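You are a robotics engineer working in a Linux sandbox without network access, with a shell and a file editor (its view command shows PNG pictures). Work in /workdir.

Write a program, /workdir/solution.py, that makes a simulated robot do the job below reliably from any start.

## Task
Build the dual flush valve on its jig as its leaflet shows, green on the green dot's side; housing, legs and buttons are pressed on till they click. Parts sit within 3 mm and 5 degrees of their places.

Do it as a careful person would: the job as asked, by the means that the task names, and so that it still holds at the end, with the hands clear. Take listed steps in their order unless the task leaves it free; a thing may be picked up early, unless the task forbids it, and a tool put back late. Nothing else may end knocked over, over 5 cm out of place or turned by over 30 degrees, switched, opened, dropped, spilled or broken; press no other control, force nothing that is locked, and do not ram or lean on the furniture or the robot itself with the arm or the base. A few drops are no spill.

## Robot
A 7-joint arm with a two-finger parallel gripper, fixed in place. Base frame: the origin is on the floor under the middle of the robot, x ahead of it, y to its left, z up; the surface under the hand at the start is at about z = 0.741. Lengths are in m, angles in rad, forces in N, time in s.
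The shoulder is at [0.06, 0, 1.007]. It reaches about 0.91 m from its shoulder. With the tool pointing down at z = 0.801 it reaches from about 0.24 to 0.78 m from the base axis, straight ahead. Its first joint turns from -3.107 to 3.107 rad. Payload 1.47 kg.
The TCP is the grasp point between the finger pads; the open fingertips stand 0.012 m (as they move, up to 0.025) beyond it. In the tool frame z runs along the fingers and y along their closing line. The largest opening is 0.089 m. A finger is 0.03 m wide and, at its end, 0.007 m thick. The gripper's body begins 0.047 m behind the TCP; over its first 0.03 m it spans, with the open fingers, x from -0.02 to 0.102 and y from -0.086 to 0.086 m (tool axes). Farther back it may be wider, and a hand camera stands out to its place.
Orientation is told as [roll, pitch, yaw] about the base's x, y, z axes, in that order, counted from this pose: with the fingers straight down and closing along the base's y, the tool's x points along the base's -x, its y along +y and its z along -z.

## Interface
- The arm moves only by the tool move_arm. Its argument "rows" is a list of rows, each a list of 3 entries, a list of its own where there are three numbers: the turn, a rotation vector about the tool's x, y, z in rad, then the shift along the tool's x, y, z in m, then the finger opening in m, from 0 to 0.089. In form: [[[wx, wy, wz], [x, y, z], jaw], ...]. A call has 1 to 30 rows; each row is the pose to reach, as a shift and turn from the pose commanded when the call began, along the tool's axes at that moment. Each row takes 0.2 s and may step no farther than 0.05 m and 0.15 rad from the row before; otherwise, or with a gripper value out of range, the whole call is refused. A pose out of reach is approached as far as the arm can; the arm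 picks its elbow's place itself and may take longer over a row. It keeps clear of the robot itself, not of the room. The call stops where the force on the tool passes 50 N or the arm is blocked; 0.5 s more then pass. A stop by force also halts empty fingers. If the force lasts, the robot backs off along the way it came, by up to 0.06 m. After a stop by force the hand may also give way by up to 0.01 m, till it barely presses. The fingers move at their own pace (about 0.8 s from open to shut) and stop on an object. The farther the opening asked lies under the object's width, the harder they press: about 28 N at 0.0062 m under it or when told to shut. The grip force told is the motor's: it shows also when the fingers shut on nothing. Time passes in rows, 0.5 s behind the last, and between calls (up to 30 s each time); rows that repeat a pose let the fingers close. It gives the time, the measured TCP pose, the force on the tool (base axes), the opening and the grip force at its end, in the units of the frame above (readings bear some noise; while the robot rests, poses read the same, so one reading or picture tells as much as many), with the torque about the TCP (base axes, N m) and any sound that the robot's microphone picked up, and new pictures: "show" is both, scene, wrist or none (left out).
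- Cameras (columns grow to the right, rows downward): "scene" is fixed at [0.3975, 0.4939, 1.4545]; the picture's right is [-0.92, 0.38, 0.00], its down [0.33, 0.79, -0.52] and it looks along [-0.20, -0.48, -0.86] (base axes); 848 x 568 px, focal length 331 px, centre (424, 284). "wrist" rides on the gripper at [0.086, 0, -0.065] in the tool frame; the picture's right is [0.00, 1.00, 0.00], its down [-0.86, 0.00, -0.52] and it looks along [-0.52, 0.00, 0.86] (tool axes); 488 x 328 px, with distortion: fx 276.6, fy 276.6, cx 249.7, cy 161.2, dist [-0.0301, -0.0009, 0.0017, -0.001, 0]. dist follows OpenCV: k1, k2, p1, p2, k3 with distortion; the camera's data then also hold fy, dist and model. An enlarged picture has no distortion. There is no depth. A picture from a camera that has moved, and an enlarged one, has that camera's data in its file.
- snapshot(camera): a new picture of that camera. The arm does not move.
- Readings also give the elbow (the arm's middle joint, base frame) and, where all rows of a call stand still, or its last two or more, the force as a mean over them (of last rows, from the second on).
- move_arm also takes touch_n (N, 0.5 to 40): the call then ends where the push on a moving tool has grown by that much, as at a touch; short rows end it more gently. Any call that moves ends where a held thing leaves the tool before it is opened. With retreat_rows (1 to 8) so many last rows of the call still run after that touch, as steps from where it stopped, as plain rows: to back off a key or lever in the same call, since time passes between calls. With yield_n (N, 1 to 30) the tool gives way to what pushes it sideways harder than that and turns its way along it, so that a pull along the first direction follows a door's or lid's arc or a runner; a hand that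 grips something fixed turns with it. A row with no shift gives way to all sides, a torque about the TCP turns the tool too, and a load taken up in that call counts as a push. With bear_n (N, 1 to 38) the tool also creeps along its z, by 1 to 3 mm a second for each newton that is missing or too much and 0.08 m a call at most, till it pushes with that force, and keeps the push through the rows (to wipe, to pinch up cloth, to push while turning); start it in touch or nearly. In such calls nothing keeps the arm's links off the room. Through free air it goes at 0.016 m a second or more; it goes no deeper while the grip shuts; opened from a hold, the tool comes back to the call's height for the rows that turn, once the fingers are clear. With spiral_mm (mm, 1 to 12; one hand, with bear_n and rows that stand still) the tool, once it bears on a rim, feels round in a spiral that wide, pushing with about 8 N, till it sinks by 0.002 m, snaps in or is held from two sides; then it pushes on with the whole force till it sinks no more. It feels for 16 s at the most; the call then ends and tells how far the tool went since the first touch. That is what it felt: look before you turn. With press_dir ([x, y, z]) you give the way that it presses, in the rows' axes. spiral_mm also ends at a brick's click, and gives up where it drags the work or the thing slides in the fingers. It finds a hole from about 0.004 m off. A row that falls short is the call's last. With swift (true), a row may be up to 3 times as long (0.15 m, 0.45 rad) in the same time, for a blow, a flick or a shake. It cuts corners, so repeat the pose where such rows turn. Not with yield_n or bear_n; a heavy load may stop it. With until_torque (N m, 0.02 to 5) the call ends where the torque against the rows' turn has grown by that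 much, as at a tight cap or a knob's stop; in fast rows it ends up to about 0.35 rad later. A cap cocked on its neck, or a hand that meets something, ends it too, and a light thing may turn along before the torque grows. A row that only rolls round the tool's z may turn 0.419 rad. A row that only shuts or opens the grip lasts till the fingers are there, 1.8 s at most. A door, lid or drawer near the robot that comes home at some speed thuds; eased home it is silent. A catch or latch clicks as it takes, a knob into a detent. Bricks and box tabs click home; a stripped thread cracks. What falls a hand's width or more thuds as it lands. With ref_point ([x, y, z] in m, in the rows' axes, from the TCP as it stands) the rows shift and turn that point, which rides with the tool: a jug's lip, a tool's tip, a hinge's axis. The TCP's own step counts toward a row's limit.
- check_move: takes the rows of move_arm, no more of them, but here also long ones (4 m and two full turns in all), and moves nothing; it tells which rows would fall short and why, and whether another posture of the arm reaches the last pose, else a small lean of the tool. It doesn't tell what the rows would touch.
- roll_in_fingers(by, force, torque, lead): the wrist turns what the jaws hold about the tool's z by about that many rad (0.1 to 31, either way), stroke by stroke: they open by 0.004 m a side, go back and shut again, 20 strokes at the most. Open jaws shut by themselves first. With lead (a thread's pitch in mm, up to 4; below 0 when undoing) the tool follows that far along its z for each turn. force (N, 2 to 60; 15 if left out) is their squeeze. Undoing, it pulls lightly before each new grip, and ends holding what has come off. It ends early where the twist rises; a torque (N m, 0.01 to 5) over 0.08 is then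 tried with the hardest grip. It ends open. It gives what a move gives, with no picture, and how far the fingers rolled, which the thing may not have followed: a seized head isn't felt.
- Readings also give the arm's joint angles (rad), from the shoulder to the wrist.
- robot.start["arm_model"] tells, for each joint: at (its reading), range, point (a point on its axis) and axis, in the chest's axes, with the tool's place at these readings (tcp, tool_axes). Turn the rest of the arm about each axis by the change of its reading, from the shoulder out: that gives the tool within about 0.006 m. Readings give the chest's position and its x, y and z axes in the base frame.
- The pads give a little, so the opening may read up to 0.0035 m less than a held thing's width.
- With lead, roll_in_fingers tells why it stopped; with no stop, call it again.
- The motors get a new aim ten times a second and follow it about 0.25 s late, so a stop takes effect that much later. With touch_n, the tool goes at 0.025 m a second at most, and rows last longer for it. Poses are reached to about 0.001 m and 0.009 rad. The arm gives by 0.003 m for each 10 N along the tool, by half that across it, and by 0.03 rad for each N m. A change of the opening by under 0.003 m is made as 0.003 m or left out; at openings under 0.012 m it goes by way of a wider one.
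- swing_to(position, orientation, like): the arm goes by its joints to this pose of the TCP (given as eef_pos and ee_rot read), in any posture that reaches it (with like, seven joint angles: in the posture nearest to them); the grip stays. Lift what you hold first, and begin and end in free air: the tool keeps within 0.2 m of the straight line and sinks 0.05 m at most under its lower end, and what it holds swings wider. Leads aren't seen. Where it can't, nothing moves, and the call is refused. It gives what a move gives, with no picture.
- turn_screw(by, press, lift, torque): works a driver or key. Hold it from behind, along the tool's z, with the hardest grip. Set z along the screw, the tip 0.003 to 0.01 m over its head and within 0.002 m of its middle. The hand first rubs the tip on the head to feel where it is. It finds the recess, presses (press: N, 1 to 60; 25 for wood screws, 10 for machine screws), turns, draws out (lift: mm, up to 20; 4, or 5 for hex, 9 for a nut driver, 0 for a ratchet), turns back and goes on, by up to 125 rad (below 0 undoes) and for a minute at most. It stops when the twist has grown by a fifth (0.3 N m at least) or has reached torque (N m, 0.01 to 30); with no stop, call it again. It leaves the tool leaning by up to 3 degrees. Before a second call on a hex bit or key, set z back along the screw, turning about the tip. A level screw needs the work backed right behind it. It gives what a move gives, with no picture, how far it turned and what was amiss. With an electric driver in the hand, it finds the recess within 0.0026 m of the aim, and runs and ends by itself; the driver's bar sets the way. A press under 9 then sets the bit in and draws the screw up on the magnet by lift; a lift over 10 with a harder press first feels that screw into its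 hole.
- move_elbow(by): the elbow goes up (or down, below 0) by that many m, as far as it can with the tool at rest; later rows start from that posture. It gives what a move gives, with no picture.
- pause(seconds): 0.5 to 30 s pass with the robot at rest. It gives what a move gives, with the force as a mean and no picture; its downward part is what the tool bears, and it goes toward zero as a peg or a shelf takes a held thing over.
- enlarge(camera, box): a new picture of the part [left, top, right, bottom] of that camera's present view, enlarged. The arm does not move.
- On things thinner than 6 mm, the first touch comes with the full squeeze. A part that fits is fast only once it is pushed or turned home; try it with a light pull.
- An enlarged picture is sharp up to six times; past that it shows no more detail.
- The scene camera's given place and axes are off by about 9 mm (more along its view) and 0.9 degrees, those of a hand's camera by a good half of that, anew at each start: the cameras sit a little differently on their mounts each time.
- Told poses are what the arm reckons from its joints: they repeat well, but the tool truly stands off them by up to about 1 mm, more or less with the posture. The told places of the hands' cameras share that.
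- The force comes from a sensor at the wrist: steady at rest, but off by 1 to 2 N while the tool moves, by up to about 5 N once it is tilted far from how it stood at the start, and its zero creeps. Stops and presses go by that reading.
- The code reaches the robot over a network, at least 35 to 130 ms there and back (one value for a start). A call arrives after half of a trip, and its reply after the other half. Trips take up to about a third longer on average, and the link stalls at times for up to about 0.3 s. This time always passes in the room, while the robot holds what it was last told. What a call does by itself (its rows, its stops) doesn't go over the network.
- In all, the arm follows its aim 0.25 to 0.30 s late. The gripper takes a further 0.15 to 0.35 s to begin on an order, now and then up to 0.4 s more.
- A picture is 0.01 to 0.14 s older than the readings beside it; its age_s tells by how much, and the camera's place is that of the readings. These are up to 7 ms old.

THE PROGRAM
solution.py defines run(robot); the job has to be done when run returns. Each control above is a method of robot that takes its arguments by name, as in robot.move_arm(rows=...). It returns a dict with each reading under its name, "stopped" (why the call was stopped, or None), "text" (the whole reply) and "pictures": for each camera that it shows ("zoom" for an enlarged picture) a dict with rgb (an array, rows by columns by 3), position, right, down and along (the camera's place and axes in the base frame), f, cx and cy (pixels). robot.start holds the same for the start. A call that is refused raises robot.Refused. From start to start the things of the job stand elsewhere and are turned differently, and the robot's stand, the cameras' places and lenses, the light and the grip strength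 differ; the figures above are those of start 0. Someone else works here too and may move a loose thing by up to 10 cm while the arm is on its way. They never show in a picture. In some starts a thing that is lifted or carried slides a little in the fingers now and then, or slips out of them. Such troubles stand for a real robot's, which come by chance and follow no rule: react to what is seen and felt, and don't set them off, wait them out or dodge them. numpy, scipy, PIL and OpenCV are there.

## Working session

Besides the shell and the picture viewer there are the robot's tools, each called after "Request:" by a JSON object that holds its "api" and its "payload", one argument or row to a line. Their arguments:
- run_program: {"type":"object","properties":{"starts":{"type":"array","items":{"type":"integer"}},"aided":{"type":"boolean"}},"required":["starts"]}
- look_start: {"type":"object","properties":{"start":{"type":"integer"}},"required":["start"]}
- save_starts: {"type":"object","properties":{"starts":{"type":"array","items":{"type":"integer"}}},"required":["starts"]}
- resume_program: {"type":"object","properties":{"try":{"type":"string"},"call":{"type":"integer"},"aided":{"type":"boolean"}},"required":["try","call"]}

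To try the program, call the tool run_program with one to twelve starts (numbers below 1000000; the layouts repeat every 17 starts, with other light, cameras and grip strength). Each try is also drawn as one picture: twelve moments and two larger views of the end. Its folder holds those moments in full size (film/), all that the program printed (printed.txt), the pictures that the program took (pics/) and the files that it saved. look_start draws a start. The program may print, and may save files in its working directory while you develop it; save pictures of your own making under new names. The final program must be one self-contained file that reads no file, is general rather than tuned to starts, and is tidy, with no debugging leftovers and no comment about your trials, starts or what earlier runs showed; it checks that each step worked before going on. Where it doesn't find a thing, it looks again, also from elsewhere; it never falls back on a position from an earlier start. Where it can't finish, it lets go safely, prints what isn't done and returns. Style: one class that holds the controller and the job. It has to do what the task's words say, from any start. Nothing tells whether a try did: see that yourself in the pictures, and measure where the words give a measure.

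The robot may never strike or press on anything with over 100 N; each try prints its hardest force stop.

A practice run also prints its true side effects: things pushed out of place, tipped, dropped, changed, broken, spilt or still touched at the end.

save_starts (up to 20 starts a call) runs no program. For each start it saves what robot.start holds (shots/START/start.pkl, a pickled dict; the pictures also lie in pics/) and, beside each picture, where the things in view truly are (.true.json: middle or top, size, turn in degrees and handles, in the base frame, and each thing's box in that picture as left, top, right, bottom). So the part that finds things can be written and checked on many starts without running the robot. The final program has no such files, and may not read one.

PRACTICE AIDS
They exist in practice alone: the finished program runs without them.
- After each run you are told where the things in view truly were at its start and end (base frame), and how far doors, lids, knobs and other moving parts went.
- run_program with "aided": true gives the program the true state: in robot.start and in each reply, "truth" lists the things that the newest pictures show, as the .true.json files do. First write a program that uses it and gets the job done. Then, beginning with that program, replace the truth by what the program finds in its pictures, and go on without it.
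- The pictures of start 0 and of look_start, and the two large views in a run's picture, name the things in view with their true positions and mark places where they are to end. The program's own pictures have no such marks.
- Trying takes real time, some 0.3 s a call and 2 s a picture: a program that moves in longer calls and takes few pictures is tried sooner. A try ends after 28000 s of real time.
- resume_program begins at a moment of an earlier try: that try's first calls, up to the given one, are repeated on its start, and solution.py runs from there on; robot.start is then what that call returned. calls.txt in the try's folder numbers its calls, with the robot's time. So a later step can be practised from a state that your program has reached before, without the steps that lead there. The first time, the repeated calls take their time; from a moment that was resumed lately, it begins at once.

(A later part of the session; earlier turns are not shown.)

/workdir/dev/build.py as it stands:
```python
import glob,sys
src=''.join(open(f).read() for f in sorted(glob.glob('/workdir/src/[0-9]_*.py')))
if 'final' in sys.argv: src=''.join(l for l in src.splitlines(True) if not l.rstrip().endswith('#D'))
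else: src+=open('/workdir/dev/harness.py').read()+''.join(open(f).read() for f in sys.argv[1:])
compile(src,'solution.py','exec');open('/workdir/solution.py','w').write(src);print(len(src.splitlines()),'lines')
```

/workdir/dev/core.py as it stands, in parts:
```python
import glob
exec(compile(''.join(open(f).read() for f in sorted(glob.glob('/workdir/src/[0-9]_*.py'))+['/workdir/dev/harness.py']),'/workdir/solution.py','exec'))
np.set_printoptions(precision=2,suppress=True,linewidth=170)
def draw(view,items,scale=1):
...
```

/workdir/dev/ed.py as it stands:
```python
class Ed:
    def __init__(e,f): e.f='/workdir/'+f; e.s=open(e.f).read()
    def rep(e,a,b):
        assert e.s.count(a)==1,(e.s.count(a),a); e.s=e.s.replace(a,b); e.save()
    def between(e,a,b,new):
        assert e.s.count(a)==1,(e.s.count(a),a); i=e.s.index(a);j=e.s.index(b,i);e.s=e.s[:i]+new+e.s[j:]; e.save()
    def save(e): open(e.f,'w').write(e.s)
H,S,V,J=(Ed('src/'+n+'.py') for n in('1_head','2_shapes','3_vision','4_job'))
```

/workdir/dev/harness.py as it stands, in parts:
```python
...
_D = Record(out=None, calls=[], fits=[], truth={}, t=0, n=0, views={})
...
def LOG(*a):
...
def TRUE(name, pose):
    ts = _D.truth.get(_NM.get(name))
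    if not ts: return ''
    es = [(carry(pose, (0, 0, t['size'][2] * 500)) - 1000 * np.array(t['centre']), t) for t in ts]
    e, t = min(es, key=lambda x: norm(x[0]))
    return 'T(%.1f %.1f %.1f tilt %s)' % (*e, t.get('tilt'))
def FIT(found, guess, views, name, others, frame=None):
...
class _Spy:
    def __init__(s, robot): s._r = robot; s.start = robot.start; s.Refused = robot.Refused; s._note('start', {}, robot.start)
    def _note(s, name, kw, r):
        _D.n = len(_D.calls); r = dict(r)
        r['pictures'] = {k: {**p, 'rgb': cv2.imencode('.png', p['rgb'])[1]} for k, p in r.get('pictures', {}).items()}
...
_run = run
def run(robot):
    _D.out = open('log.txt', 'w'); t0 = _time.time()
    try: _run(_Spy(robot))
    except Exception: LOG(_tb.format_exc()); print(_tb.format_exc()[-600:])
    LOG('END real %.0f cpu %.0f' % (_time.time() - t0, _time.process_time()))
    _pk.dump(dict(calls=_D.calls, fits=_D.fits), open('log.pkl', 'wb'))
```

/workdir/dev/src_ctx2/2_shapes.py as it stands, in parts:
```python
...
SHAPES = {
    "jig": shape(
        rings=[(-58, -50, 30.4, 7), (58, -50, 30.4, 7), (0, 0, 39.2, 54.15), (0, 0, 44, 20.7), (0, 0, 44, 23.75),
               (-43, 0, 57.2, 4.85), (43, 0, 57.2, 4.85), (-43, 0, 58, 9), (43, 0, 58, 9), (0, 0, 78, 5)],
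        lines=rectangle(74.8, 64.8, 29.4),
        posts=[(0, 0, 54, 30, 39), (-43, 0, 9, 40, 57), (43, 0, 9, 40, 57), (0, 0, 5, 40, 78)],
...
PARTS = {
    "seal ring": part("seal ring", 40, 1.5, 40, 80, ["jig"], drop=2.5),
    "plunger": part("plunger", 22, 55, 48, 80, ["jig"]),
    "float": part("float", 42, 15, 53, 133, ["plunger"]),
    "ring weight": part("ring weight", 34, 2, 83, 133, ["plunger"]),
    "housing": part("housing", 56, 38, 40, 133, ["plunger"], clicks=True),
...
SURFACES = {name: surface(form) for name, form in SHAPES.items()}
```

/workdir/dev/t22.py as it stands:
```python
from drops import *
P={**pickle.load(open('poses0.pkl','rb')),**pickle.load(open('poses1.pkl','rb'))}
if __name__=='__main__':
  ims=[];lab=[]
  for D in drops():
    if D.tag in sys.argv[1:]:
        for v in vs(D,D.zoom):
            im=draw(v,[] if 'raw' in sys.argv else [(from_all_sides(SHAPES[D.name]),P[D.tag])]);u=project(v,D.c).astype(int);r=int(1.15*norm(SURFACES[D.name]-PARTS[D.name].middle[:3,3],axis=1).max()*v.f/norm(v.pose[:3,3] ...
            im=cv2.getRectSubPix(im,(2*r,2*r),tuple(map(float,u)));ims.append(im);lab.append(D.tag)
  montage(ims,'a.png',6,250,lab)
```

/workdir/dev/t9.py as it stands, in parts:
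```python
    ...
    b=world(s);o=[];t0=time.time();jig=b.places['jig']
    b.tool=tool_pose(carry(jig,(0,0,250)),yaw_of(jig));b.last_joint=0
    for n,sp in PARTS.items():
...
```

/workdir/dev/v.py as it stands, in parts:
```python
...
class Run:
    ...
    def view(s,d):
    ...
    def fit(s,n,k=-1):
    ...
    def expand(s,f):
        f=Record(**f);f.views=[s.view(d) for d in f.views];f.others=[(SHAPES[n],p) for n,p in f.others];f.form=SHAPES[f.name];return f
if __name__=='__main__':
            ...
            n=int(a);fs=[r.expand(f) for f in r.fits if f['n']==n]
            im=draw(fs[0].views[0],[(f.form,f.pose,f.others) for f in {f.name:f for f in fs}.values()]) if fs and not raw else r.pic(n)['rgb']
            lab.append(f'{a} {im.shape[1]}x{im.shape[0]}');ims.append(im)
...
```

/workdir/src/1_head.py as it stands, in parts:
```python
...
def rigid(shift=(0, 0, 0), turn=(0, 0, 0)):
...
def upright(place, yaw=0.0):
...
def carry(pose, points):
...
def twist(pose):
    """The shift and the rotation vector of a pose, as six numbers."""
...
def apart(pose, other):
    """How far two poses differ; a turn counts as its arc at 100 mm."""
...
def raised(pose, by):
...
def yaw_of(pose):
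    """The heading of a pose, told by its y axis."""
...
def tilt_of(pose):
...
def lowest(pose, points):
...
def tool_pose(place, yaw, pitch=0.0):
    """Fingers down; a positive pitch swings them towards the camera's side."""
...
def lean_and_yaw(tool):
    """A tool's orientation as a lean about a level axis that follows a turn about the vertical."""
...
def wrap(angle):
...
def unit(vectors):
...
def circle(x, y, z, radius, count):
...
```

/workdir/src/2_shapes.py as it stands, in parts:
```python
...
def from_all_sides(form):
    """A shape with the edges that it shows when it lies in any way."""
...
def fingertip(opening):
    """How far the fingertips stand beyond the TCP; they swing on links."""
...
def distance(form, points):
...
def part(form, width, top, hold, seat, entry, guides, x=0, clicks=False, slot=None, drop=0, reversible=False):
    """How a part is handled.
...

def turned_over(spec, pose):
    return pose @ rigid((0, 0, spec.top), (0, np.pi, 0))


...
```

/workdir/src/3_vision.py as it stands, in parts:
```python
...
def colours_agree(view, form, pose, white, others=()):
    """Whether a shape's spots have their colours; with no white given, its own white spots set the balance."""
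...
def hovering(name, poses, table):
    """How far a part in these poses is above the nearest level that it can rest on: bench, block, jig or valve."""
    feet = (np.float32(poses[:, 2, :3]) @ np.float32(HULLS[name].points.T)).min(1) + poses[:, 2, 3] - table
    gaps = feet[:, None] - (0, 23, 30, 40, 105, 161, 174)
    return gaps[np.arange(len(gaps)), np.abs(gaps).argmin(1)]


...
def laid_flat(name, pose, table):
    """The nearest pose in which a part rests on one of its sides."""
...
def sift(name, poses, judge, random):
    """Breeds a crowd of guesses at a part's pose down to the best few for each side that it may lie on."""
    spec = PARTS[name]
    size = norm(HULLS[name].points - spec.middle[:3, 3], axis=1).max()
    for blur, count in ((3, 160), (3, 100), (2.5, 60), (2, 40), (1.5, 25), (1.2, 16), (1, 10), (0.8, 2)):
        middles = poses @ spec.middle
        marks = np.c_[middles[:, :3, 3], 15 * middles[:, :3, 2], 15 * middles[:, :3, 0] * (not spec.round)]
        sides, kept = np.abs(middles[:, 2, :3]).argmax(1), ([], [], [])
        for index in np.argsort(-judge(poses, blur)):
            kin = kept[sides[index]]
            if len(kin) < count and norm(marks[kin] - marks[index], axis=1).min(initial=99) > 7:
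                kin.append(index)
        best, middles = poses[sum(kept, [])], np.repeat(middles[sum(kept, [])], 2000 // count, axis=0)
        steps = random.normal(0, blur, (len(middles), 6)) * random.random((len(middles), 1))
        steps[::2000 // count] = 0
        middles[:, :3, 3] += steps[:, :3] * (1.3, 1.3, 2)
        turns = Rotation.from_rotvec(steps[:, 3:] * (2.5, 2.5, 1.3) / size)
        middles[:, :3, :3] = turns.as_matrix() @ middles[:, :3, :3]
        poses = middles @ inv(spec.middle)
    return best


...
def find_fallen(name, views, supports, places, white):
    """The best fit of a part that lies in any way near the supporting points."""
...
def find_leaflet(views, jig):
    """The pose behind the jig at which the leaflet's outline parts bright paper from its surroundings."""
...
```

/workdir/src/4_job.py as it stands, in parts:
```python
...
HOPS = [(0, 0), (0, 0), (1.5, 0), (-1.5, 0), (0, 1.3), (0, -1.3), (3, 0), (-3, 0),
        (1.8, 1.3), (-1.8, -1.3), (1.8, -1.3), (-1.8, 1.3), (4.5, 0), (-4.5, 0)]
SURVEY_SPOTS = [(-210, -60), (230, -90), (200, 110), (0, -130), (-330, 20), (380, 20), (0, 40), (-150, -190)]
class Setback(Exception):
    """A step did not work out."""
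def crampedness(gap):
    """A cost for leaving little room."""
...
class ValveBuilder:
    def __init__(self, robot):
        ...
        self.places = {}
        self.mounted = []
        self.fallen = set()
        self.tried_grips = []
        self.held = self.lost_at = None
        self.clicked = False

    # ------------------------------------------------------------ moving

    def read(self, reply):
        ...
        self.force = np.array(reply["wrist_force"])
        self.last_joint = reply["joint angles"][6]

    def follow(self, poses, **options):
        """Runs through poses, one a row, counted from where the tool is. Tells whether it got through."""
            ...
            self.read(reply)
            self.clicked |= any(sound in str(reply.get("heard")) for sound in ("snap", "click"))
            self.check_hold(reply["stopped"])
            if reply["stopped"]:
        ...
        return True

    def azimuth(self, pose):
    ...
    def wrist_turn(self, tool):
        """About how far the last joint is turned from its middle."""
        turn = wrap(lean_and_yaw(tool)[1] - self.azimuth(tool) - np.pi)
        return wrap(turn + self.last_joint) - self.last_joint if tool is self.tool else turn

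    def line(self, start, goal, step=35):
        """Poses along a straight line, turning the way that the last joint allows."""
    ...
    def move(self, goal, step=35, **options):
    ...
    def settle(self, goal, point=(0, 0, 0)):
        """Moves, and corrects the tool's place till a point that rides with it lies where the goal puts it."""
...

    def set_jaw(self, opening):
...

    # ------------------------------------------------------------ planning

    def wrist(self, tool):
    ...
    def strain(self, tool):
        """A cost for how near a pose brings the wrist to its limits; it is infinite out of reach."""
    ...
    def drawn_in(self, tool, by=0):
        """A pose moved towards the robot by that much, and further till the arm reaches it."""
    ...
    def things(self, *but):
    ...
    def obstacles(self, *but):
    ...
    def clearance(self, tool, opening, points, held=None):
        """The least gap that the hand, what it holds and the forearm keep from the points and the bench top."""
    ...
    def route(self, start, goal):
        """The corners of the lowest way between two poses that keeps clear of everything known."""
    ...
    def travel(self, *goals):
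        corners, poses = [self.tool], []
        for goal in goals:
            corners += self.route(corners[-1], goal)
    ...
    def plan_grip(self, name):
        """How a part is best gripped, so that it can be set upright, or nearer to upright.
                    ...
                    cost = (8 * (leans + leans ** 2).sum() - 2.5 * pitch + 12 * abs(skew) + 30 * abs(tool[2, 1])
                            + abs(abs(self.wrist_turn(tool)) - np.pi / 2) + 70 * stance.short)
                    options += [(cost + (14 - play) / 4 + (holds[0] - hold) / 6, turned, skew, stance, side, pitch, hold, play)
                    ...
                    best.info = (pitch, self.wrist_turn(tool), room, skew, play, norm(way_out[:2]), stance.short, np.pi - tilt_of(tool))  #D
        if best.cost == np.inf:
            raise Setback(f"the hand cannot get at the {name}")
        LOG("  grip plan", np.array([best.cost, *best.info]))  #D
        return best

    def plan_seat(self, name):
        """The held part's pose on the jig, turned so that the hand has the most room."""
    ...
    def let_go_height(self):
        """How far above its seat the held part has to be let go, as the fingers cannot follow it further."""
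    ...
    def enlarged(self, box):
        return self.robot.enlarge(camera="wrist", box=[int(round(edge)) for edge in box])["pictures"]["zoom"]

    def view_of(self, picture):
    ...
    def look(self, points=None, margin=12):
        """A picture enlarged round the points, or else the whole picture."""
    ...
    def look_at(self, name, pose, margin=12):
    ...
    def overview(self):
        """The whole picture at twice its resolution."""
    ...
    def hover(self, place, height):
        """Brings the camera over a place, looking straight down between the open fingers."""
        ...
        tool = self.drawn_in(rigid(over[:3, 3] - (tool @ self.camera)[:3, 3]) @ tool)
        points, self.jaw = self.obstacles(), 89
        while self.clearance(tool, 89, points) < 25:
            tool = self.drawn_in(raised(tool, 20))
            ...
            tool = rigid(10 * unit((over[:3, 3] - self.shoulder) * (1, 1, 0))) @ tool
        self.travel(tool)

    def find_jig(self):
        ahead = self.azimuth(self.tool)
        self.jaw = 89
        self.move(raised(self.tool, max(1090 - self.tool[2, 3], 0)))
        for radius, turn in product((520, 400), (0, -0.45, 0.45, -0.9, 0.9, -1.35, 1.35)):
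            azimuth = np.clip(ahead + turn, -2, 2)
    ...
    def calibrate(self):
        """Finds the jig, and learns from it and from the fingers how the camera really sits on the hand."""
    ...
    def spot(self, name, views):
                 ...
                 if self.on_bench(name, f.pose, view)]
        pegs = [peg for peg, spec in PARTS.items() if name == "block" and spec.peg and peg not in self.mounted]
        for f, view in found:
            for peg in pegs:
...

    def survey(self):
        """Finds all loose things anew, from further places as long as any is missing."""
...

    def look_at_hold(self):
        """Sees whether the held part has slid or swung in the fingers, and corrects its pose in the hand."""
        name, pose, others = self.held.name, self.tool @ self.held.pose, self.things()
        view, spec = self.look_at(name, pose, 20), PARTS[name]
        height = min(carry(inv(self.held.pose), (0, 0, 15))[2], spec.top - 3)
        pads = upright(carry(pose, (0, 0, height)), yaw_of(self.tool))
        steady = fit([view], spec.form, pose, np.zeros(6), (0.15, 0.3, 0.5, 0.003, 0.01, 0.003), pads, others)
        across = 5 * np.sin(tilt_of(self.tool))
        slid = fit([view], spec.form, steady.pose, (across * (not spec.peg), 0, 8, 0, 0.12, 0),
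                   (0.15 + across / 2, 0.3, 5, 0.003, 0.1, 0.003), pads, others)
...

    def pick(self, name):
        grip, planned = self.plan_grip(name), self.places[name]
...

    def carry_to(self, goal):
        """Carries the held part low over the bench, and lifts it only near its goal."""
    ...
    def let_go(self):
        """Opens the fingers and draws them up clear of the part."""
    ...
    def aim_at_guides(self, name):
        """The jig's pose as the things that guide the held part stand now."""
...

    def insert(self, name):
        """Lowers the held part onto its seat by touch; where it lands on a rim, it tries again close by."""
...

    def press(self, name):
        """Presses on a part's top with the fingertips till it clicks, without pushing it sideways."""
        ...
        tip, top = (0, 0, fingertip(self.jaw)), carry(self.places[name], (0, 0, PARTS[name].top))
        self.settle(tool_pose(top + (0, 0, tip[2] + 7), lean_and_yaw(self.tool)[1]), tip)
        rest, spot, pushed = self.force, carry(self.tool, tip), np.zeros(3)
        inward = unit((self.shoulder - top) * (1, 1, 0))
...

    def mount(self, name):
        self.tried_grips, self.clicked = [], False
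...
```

```bash
cd /workdir/dev; cp -r ../src src_ctx4a; python3 - <<'E'
from ed import *
S.rep('''def turned_over(''','''def seen_as(name, pose):
    return SHAPES[name] if tilt_of(pose) < 0.3 else from_all_sides(SHAPES[name])


def middle_of(name, pose):
    return (pose @ PARTS[name].middle)[:3, 3]


def radius_of(name):
    return norm(SURFACES[name] - PARTS[name].middle[:3, 3], axis=1).max()


def turned_over(''')
V.rep('''    spec = PARTS[name]
    size = norm(HULLS[name].points - spec.middle[:3, 3], axis=1).max()
''','''    spec, size = PARTS[name], radius_of(name)
''')
V.rep('''    gaps = feet[:, None] - (0, 23, 30, 40, 105, 161, 174)
''','''    gaps = feet[:, None] - (0, 23, 30, 40, 105, 161, 174, PARTS[name].slot[2, 3] if PARTS[name].peg else 0)
    gaps[poses[:, 2, 2] ** 2 < 0.9, -1] = np.inf
''')
J.rep('''        self.tried_grips = []
        self.held = self.lost_at = None
        self.clicked = False
''','''        self.tried_grips = []
        self.false_leads = []
        self.held = None
''')
J.rep('''        start = robot.start
        self.read(start)
''','''        self.clicked = False
        start = robot.start
        self.read(start)
''')
J.rep('''        self.last_joint = reply["joint angles"][6]
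''','''        self.joints = reply["joint angles"]
        self.listen(reply)

    def listen(self, reply):
        self.clicked |= any(sound in str(reply.get("heard")) for sound in ("snap", "click"))
        return reply
''')
J.rep('''            self.clicked |= any(sound in str(reply.get("heard")) for sound in ("snap", "click"))
            self.check''','''            self.check''')
J.rep('wrap(turn + self.last_joint) - self.last_joint','wrap(turn + self.joints[6]) - self.joints[6]')
J.rep('''        return self.robot.enlarge(camera="wrist", box=[int(round(edge)) for edge in box])["pictures"]["zoom"]
''','''        reply = self.robot.enlarge(camera="wrist", box=[int(round(edge)) for edge in box])
        return self.listen(reply)["pictures"]["zoom"]
''')
J.rep('''    # ------------------------------------------------------------ planning
''','''    def raise_elbow(self):
        """Brings the elbow back up when it has drifted to one side."""
        if 0.4 < abs(self.joints[2]) < 1.5:
            q, t, was = np.array(self.joints), _D.calls[-1][2]["time_s"], self.tool  #D
            self.read(self.robot.move_elbow(by=0.2))
            LOG("   elbow", q, np.array(self.joints), _D.calls[-1][2]["time_s"] - t, apart(was, self.tool))  #D

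    def unwind(self):
        """Swings the arm out of a twisted posture; the hand has to be high in free air."""
        if abs(self.joints[2]) >= 1.5:
            q, t, was = np.array(self.joints), _D.calls[-1][2]["time_s"], self.tool  #D
            turn = Rotation.from_matrix((self.tool @ inv(tool_pose((0, 0, 0), 0)))[:3, :3])
            self.read(self.robot.swing_to(
                position=(self.tool[:3, 3] / 1000).tolist(), orientation=turn.as_euler("xyz").tolist(),
                like=[float(self.azimuth(self.tool)), 0, 0, 1.6, 0, 1, self.joints[6]]))
            LOG("NOTE swing", q.round(1), np.round(self.joints, 1), _D.calls[-1][2]["time_s"] - t, apart(was, self.tool))  #D

    # ------------------------------------------------------------ planning
''')
J.rep('''        corners, poses = [self.tool], []
''','''        if not self.held:
            self.raise_elbow()
        corners, poses = [self.tool], []
''')
J.rep('+ 70 * stance.short)','+ 45 * stance.short)')
J.rep('''        if best.cost == np.inf:
            raise Setback(f"the hand cannot get at the {name}")
        LOG("  grip plan", np.array([best.cost, *best.info]))  #D
        return best
''','''        LOG("  grip plan", np.array([best.cost, *getattr(best, "info", ())]))  #D
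        return best if best.cost < np.inf else None

    def plan_shove(self, name):
        """The ends of a stroke with shut fingers that pushes a hemmed-in part into the open."""
        spec, pose, others = PARTS[name], self.places[name], self.things(name)
        body, points = carry(pose, SURFACES[name]), self.obstacles(name)
        foot = max(body[:, 2].min(), self.table)
        points, core = points[points[:, 2] > foot + 1], SURFACES[name][::3] - spec.middle[:3, 3]
        core = carry(pose @ spec.middle, core * (1 - 2 / np.abs(core).max(0)))
        axis = pose[:3, 2 if spec.round or abs(pose[2, 0]) > 0.7 else 0]
        best = Record(cost=np.inf)
        for heading in np.arange(16) * np.pi / 8:
            lane, ends = upright((*middle_of(name, pose)[:2], foot), np.arctan2(axis[1], axis[0]) + heading), []
            for far in range(10, 141, 10):
                shift = rigid(far * lane[:3, 0])
                if carry(inv(self.places["bench"]) @ shift, core)[:, 1].min() < -235 or any(
                        distance(form, carry(inv(at) @ shift, core)) == 0 for form, at in others):
                    break
                room = distance(spec.form, carry(inv(shift @ pose), points))
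                ends.append((far / 8 - 3 * min(room, 25) + 20 * spec.round * abs(np.sin(heading)), far))
            for quarters, aside in product(range(4), (0, -0.85, 0.85)) if len(ends) > 1 else ():
                (cost, far), (thick, wide) = min(ends[1:]), (8, 16) if quarters % 2 else (16, 8)
                rear = carry(inv(lane), body)[:, 0].min() - thick
                start, end = (lane @ tool_pose((x, aside * wide, fingertip(0) + 1.5), quarters * np.pi / 2)
                              for x in (rear - 4, rear + far))
                cost += self.strain(raised(start, 40)) + self.strain(start) + self.strain(end) + 8 * abs(aside) - wide / 2
                cost += sum(25 * (apart(start, tried) < 40) for tried in self.tried_grips)
                if cost < best.cost:
                    cost += crampedness(min(self.clearance(at, 0, points) for at in [start, *self.line(start, end, 12)]))
                if cost < best.cost:
                    best = Record(cost=cost, start=start, end=end)
        if best.cost == np.inf:
            raise Setback(f"the hand cannot get at the {name}")
        LOG("NOTE shove", best.cost, (best.end - best.start)[:3, 3])  #D
        return best.start, best.end

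    def plan_rest(self):
        """A free place for the held part in its stance, where the hand can come back from the other side."""
        held, points = self.held, self.obstacles()
        stance = held.stance.pose
        stance = rigid((*-middle_of(held.name, stance)[:2], -lowest(stance, SURFACES[held.name]))) @ stance
        spots = []
        for x, y in product(range(-330, 331, 30), range(-180, 91, 30)):
            spot = carry(self.places["bench"], (x, y, 0))
            room = norm((points - spot)[:, :2], axis=1).min() - radius_of(held.name)
            if room > 5:
                spots.append(Record(place=spot, cost=norm((spot - self.tool[:3, 3])[:2]) / 20 + max(70 - room, 0) / 2))
        best = Record(cost=np.inf)
        for spot, yaw in product(sorted(spots, key=lambda spot: spot.cost), np.arange(12) * np.pi / 6):
            if spot.cost > best.cost:
                break
            rest = upright(spot.place, yaw) @ stance
            tool, opposite = rest @ inv(held.pose), upright(spot.place, yaw + np.pi) @ stance @ inv(held.pose)
            comeback = tool_pose(tool[:3, 3], yaw_of(opposite), 0.7 * (held.stance.short > 0))
            cost = spot.cost + self.strain(tool) + self.strain(comeback)
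            cost += abs(self.wrist_turn(tool) - self.wrist_turn(self.tool))
            if cost < best.cost:
                cost += sum(crampedness(self.clearance(raised(at, 4), self.opening + 14, points) - 4)
                            for at in (tool, comeback))
            if cost < best.cost:
                best = Record(cost=cost, rest=rest)
        if best.cost == np.inf:
            raise Setback(f"there is no room to set the {held.name} down")
        LOG("  rest plan", best.cost, carry(inv(self.places["jig"]), best.rest[:3, 3]))  #D
        return best.rest
''')
J.rep('''        points, self.jaw = self.obstacles(), 89
''','''        points = self.obstacles()
''')
J.rep('''        self.travel(tool)

    def find_jig''','''        self.travel(tool)
        if self.jaw < 89:
            self.set_jaw(89)
        if height > 450:
            self.unwind()

    def find_jig''')
J.rep('''        pegs = [peg for peg, spec in PARTS.items() if name == "block" and spec.peg and peg not in self.mounted]
''','''        pegs = [peg for peg in PARTS.keys() - self.mounted - self.fallen if name == "block" and PARTS[peg].peg]
''')
J.between('    def survey(','    def look_at_hold','''    def supports(self):
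        """Points that a fallen part may rest on."""
        top = carry(self.places["bench"], list(product(range(-600, 600, 4), range(-250, 290, 4), [0])))
        return np.vstack([top, self.obstacles("bench", "leaflet")])

    def sits(self, name, views):
        """Whether pictures show a part on its seat."""
        spec, seat, others = PARTS[name], self.places["jig"] @ PARTS[name].seat, self.things(name)
        found = fit(views, spec.form, seat, (3, 3, 0, 0, 0, 0), (3, 3, 3, 0.05, 0.05, 0.05 * (not spec.round)),
                    seat @ spec.middle, others)
        LOG("NOTE sits", FIT(found, seat, views, name, others))  #D
        return (found.support > 0.55 and norm(middle_of(name, found.pose) - middle_of(name, seat)) < 3.5
                and sum(colours_agree(view, spec.form, found.pose, self.white, others) for view in views) > 1)

    def inspect(self, name, place):
        """Looks at a place from three sides, and enters how a part sits or lies there, if it does."""
        frame, views = upright(place, self.azimuth(rigid(place))), []
        for offset in (-65, 112, 0), (130, 0, 0), (-65, -112, 0):
            self.hover(carry(frame, offset), 325 + (place[2] - self.table) / 2)
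            views.append(self.look(circle(*place, radius_of(name) + 10, 12), 8))
        self.places.pop(name, None)
        seat = self.places["jig"] @ PARTS[name].seat
        if norm(place - middle_of(name, seat)) < 20 and self.sits(name, views):
            self.places[name] = seat
            self.mounted.add(name)
            return
        supports = self.supports()
        supports = supports[np.argsort(norm((supports - place)[:, :2], axis=1))[:500]]
        found = find_fallen(name, views, supports, self.places, self.white)
        LOG("NOTE inspect", name, found.merit, round(np.degrees(tilt_of(found.pose))), TRUE(name, found.pose), FIT(found, found.pose, views, name, self.things())[:0])  #D
        if found.merit > 0.78:
            pose = turned_over(PARTS[name], found.pose) if PARTS[name].reversible and found.pose[2, 2] < 0 else found.pose
            flat = laid_flat(name, pose, self.table)
            self.places[name] = flat if np.abs(carry(flat - pose, HULLS[name].points)).max() < 2.2 else pose
            self.fallen.add(name)

    def search(self, name, views):
        """Follows up the likeliest trace of a fallen part."""
        supports = self.supports()
        for lead in (place for sought, place in self.false_leads if sought == name):
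            supports = supports[norm((supports - lead)[:, :2], axis=1) > 30]
        found = find_fallen(name, views, supports, self.places, self.white)
        place = middle_of(name, found.pose)
        LOG("NOTE search", name, found.merit, carry(inv(self.places["jig"]), place).round())  #D
        if found.merit > 0.5:
            self.inspect(name, place)
            self.false_leads.append((name, place))

    def survey(self):
        """Finds all loose things anew, from further places as long as any is missing."""
        standing = [name for name in ("block", "housing", "bridge", "bezel", "float", "seal ring", "plunger",
                                      "green button", "blue button", "ring weight")
                    if name not in self.mounted | self.fallen]
        bench, views, inspected, self.false_leads = self.places["bench"], [], set(), []
        for count, spot in enumerate(SURVEY_SPOTS, 1):
            self.hover(carry(bench, (*spot, 0)), 490)
            views.append(self.overview())
            if count < (4 if self.fallen else 3):
                continue
            self.places = {name: self.places[name] for name in {"jig", "bench"} | self.mounted | inspected}
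            self.places["leaflet"] = find_leaflet(views, bench).pose
            for name in standing:
                if name not in inspected:
                    self.spot(name, views)
            for name in PARTS:
                if name not in self.places and (name in self.fallen or count > 5):
                    self.search(name, views)
                    inspected |= {name} & self.places.keys()
            if self.places.keys() >= {"block", *PARTS}:
                return

    def measure(self, name, view, span=6):
        """Corrects a resting thing's place by a close picture. Tells whether the picture bears it out."""
        pose, others = self.places[name], self.things(name)
        form, tilted = seen_as(name, pose), tilt_of(pose) > 0.1
        span = min(span, 3) if name in self.fallen else span
        turn = span / 60 if form.lines or tilted else 0
        middle = upright(carry(pose, SURFACES[name].mean(0)), yaw_of(pose))
        spreads = (9, 9, 0.4 * (view.pose[2, 2] > -0.75), 0, 0, 3 * turn)
        found = fit([view], form, pose, (span, span, 0, 0, 0, turn), spreads, middle, others)
        LOG("  measure", name, FIT(found, pose, [view], name, others, middle), TRUE(name, found.pose))  #D
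        if found.support < (0.4 if tilted else 0.55) or found.share < 0.2:
            return False
        self.places[name] = found.pose
        return True

    # ------------------------------------------------------------ handling

    def check_hold(self, stop=None):
        if self.held and (self.opening < self.held.opening - 2 or "left the tool" in str(stop)):
            name, self.held = self.held.name, None
            self.fallen.add(name)
            seat = self.places["jig"] @ PARTS[name].seat
            if norm((self.tool - seat)[:2, 3]) < 30:
                self.places[name] = seat
            raise Setback(f"the {name} slipped out of the fingers")

''')
J.rep('self.mounted = []','self.mounted = set()')
J.rep('''        view, spec = self.look_at(name, pose, 20), PARTS[name]
''','''        view, spec, form = self.look_at(name, pose, 20), PARTS[name], seen_as(name, pose)
''')
J.rep('steady = fit([view], spec.form,','steady = fit([view], form,');J.rep('slid = fit([view], spec.form,','slid = fit([view], form,')
J.between('    def pick(','    def carry_to','''    def pick(self, name, grip):
        planned, self.jaw = self.places[name], grip.opening
        self.tried_grips.append(grip.tool)
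        self.travel(grip.above)
        if not self.measure(name, self.look_at(name, planned, 25)):
            if name not in self.fallen:
                del self.places[name]
            raise Setback(f"the {name} is no longer where it was")
        change = self.places[name] @ inv(planned)
        tool, above = change @ grip.tool, change @ grip.above
        way = self.line(above, tool, 4.5)
        if tilt_of(planned) > 0.1:
            way = way[:-1] + self.line(way[-2], raised(tool, -1), 1.2)
        self.follow(self.line(self.tool, above, 4) + way, touch_n=4)
        if self.tool[2, 3] > tool[2, 3] + 3:
            self.move(above, 5)
            raise Setback(f"the hand met something on its way to the {name}")
        self.set_jaw(grip.stance.width - (6 if name == "seal ring" else 14))
        LOG("  gripped", self.opening, _D.calls[-1][2]["grasp_force"], self.force, twist(inv(tool) @ self.tool)[:3])  #D
        off_centre = middle_of(name, inv(self.tool) @ change @ grip.turned)[1]
        self.places[name] = rigid(-off_centre * self.tool[:3, 1]) @ change @ grip.turned
        if abs(self.opening - grip.stance.width + 1) > 3 or not (
                self.measure(name, self.look_at(name, self.places[name]), 4) or name in self.fallen):
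            self.set_jaw(grip.opening)
            self.move(above, 5)
            raise Setback(f"the fingers did not get a proper hold of the {name}")
        source = self.places.pop(name)
        self.held = Record(name=name, pose=inv(self.tool) @ source, opening=self.opening, stance=grip.stance,
                           source=source, lift=grip.lift)
        self.move(raised(self.tool, grip.lift), 5)

    def shove(self, name):
        start, end = self.plan_shove(name)
        self.fallen.add(name)
        self.tried_grips.append(start)
        self.jaw = 0
        self.travel(raised(start, 40))
        self.move(start, 3, touch_n=4)
        if self.tool[2, 3] < start[2, 3] + 3:
            self.move(raised(end, self.tool[2, 3] - end[2, 3]), 3, touch_n=8)
            pushed = (self.tool - start)[:3, 3] * (1, 1, 0)
            self.places[name] = rigid(pushed - 4 * unit(pushed)) @ self.places[name]
        self.move(raised(self.tool, 40), 8)

''')
J.between('    def insert(','    def press(','''    def lower(self, seat, stroke, let_go_height=lambda: 0):
        """Lowers the held part by touch and lets it go; where it lands on a rim, it tries again close by."""
        held = self.held
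        for hop in HOPS:
            tool, drop = seat @ inv(held.pose), let_go_height()
            tool = rigid(carry(upright((0, 0, 0), yaw_of(tool)), (*hop, 0))) @ tool
            self.settle(raised(tool, stroke + 4), held.pose[:3, 3])
            self.move(raised(self.tool, -stroke - 4 + (drop or -7)), 1.6, touch_n=6 if stroke > 8 else 3)
            height = (self.tool @ held.pose)[2, 3] - seat[2, 3]
            LOG("  lowered", hop, self.force @ self.places["jig"][:3, :3], (self.tool @ held.pose - seat)[:3, 3] @ self.places["jig"][:3, :3], TRUE(held.name, seat))  #D
            if height < drop + 4:
                return self.let_go()
            self.move(raised(self.tool, max(stroke - height, 0) + 4), 4)
            self.look_at_hold()
        raise Setback(f"the {held.name} does not go down to its place")

    def insert(self, name):
        spec, seat = PARTS[name], self.plan_seat(name)
        self.carry_to(raised(self.places["jig"] @ seat @ inv(self.held.pose), spec.stroke + 30))
        self.look_at_hold()
        self.lower(self.aim_at_guides(name) @ seat, spec.stroke, self.let_go_height)
        self.places[name] = self.places["jig"] @ spec.seat
        self.mounted.add(name)

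    def set_down(self, rest, stroke=2):
        self.travel(raised(rest @ inv(self.held.pose), stroke + 12))
        self.look_at_hold()
        self.lower(rest, stroke)

    def put_back(self):
        """Returns the held part to where it was taken from; failing that, lets it go as low as it will go."""
        self.fallen.add(self.held.name)
        try:
            self.set_down(self.held.source, self.held.lift - 6)
        except Setback as setback:
            print(setback)
        if self.held:
            self.held = None
            self.move(raised(self.tool, self.table - self.tool[2, 3]), 3, touch_n=4)
            self.set_jaw(self.opening + 8)
            self.move(raised(self.tool, 60), 8)

''')
J.between('    def mount(','def run(robot)','''    def check_seat(self, name):
        if not self.measure(name, self.look_at(name, self.places[name]), 3):
            self.mounted.remove(name)
            self.fallen.add(name)
            raise Setback(f"the {name} does not seem to sit right")

    def locate(self, name):
        """Makes sure that a part's place is known; one that has fallen is looked at anew each time."""
        if abs(self.joints[2]) >= 1.5:
            self.hover(carry(self.places["bench"], (0, -130, 0)), 490)
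        if name in self.fallen - self.mounted and name in self.places:
            self.inspect(name, middle_of(name, self.places[name]))
        if name not in self.places:
            self.survey()
        if name not in self.places:
            raise Setback(f"the {name} is nowhere to be seen")

    def advance(self, name):
        """Takes a part one step further: into the open, towards upright, or onto its seat. Tells if it is done."""
        self.locate(name)
        if name not in self.mounted:
            grip, tilt = self.plan_grip(name), tilt_of(self.places[name])
            if not grip:
                self.shove(name)
                return False
            self.pick(name, grip)
            if grip.stance.short or tilt > 0.1 and not PARTS[name].peg:
                self.set_down(self.plan_rest())
                return False
            self.insert(name)
            self.check_seat(name)
        if PARTS[name].clicks and not self.clicked:
            self.press(name)
            self.check_seat(name)
        return True

    def mount(self, name):
        """Works on a part till it is on its seat. Tells whether that came about."""
        self.tried_grips, self.clicked, setbacks = [], False, []
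        for _ in range(14):
            LOG("==", name, _)  #D
            try:
                if self.advance(name):
                    self.fallen.discard(name)
                    return True
            except (Setback, self.robot.Refused) as setback:
                print(setback)
                LOG("SETBACK", setback)  #D
                setbacks.append(str(setback))
                if self.held:
                    self.put_back()
                if setbacks.count(str(setback)) > (1 if "nowhere" in str(setback) else 3):
                    break
        return False

    def build(self):
        to_do = list(PARTS)
        try:
            self.calibrate()
            while to_do and self.mount(to_do[0]):
                to_do.pop(0)
            self.move(self.drawn_in(raised(self.tool, max(self.table + 300 - self.tool[2, 3], 0))), 20)
        except (Setback, self.robot.Refused) as setback:
            print(setback)
        print("Not mounted: " + ", ".join(to_do) if to_do else "The valve is built.")


''')
J.rep('''        self.settle(tool_pose(top + (0, 0, tip[2] + 7), lean_and_yaw(self.tool)[1]), tip)
''','''        ready = tool_pose(top + (0, 0, tip[2] + 7), lean_and_yaw(self.tool)[1])
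        if norm((ready - self.tool)[:3, 3]) > 60:
            self.travel(raised(ready, 10))
        self.settle(ready, tip)
''')
s=open('harness.py').read()
s=s.replace("carry(pose, (0, 0, t['size'][2] * 500)) -","(middle_of(name, pose) if name in PARTS else carry(pose, (0, 0, t['size'][2] * 500))) -")
open('harness.py','w').write(s)
s=open('v.py').read()
s=s.replace("f.form=SHAPES[f.name]","f.form=seen_as(f.name,f.pose)")
s=s.replace("""            im=draw(fs[0]""","""            if fs and len(fs[-1].views)>1:
                for v in fs[-1].views: ims.append(draw(v,[] if raw else [(fs[-1].form,fs[-1].pose,fs[-1].others)]));lab.append(a)
                continue
            im=draw(fs[0]""")
open('v.py','w').write(s)
s=open('t26.py').read()
s=s[:s.index("    try: g=")]+'''    try:
        b.tool=tool_pose(carry(b.places['jig'],(0,0,300)),yaw_of(b.places['jig'])-1.57);b.joints=[0]*7
        g=b.plan_grip(D.name)
        if not g: s,e=b.plan_shove(D.name);o='SHOVE %s'%((e-s)[:3,3]@b.places['jig'][:3,:3]).round()
        else:
            o=' '.join('%.1f'%x for x in (g.cost,*g.info[:3],g.info[-2]))
            b.held=Record(name=D.name,pose=inv(g.tool)@g.turned,stance=g.stance);b.places.pop(D.name);b.tool=raised(g.tool,g.lift);b.joints=[-b.wrist_turn(g.tool)]*7;b.jaw=b.opening=g.stance.width
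            b.travel=lambda *G:[b.route(x,y) for x,y in zip((b.tool,*G),G)]
            if spec.peg and not g.stance.short:
                seat=b.plan_seat(D.name);t=b.places['jig']@seat@inv(b.held.pose);b.carry_to(raised(t,spec.stroke+30));o+=' seat gap %.0f'%b.clearance(raised(t,b.let_go_height()+6),spec.width+8,b.obstacles())
            else:
                r=b.plan_rest();b.travel(raised(r@inv(b.held.pose),14));b.held=None;b.places[D.name]=r;g=b.plan_grip(D.name);o+=' rest %.0f next %.0f'%(norm((middle_of(D.name,r)-D.c)[:2]),g.cost if g else 999)
    except Setback as e: o='FAIL %s'%e
    if D.tilt>5 and not ('seat gap' in o and float(o.split()[-1])>3): print(D.name,D.tag.split()[0],D.tilt,'%.0fs'%(time.time()-t0),'%.0f %s'%near,o,flush=True)
'''
open('t26.py','w').write(s)
E
python3 t26.py | sort
```

```text
bezel 1 180 2s 6 jig SHOVE [ 61. -19.  -0.]
bezel 11 90 0s 50 bench 45.8 0.0 0.8 50.0 1.0 rest 49 next 46
blue button 1 90 1s 13 jig 49.0 0.0 -1.5 9.1 1.0 rest 86 next 21
blue button 10 90 1s 0 block 50.8 1.0 -2.4 1.8 0.0 rest 74 next 0
blue button 11 90 1s 50 bench 46.7 0.0 -0.0 50.0 1.0 rest 12 next 21
blue rod 7 90 2s 3 block SHOVE [-10.  32.   0.]
bridge 1 163 1s 2 jig 73.2 1.0 0.4 7.8 1.0 rest 178 next 21
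bridge 11 180 1s 0 bench SHOVE [  4. -44.  -0.]
bridge 2 90 2s 10 block SHOVE [ 50. -21.  -0.]
bridge 5 180 0s 50 bench 66.2 1.0 1.8 15.5 1.0 rest 44 next 20
bridge 7 180 0s 50 bench 65.9 1.0 1.3 15.6 1.0 rest 97 next 20
float 1 90 3s 7 housing 55.6 0.0 -1.5 4.5 1.0 rest 119 next 21
float 2 23 3s 10 jig 16.2 0.1 -0.0 12.0 0.0 rest 198 next 0
green button 1 90 2s 10 jig 62.2 0.3 0.9 9.4 1.0 rest 133 next 21
green button 10 90 1s 50 bench 22.5 1.0 -0.1 13.6 0.0 rest 2 next 0
green button 7 90 1s 35 block 46.1 0.0 -0.6 14.3 1.0 rest 80 next 21
housing 1 90 1s 50 bench 29.6 1.0 1.1 20.8 0.0 rest 6 next 0
housing 2 90 1s 50 bench 20.8 1.0 1.4 20.3 0.0 rest 32 next 0
plunger 1 97 1s 39 housing 27.4 -0.8 -1.9 11.6 0.0 rest 72 next 0
plunger 10 97 6s 0 bridge FAIL the hand cannot get at the plunger
plunger 11 97 1s 32 float 45.0 -0.8 -2.4 13.1 0.0 rest 130 next 0
plunger 2 97 1s 6 leaflet 68.6 0.1 0.9 11.1 1.0 rest 226 next 21
ring weight 1 180 1s 2 jig 1.7 0.0 0.2 14.3 0.0 rest 169 next 0
ring weight 11 180 5s 8 jig 14.5 0.0 -0.1 5.2 0.0 rest 96 next 0
ring weight 2 180 1s 31 green button 0.7 0.0 1.0 15.9 0.0 rest 94 next 0
seal ring 2 141 1s 9 bezel 20.8 -0.4 0.1 5.4 0.0 rest 128 next 0
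second leg 1 72 2s 1 block SHOVE [-18.  72.   0.]
second leg 5 91 2s 6 bezel SHOVE [-49. -42.   0.]
```

```bash
cd /workdir/dev; cat > exp4.py <<'E'

# dev only: opens the fingers during some carries, to exercise the recovery code
def _run(robot):
    rng=np.random.default_rng(int(robot.start['pictures']['wrist']['rgb'].sum())%100000)
    b=ValveBuilder(robot);todo={n for n in PARTS if rng.random()<{'seal ring':.15,'ring weight':.2,'float':.3}.get(n,.4)}
    carry_to=b.carry_to
    def dropping(goal):
        name=b.held.name
        if name not in todo: return carry_to(goal)
        todo.discard(name);P=[]
        b.follow=lambda poses:P.extend(poses) or False
        try: carry_to(goal)
        except Setback: pass
        del b.follow
        k=int(rng.integers(3,len(P)+2));o=b.tool;P+=[P[-1]]*5
        if k>20: b.follow(P[:k-15]);o=P[k-16];P=P[k-15:];k=15
        st=[twist(inv(o)@p) for p in P[:k+3]];w=b.opening+7
        b.read(robot.move_arm(rows=[[x[3:].tolist(),(x[:3]/1e3).tolist(),(b.jaw if j<k-2 else w)/1e3] for j,x in enumerate(st)]))
        b.set_jaw(w);LOG('NOTE DROP',carry(inv(b.places['jig']),b.tool[:3,3]).round());b.check_hold('left the tool')
    b.carry_to=dropping
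    b.calibrate()
    for name in list(PARTS):
        if not b.mount(name):
            LOG('NOTE GAVE UP');PARTS.pop(name);b.fallen.discard(name)
            if 'leg' in name or name in('bridge','plunger','bezel'): break
    b.move(b.drawn_in(raised(b.tool,100)))
E
sed -i 's/b.last_joint=0/b.joints=[0]*7/' t9.py
python3 build.py exp4.py
```

```text
1679 lines
```

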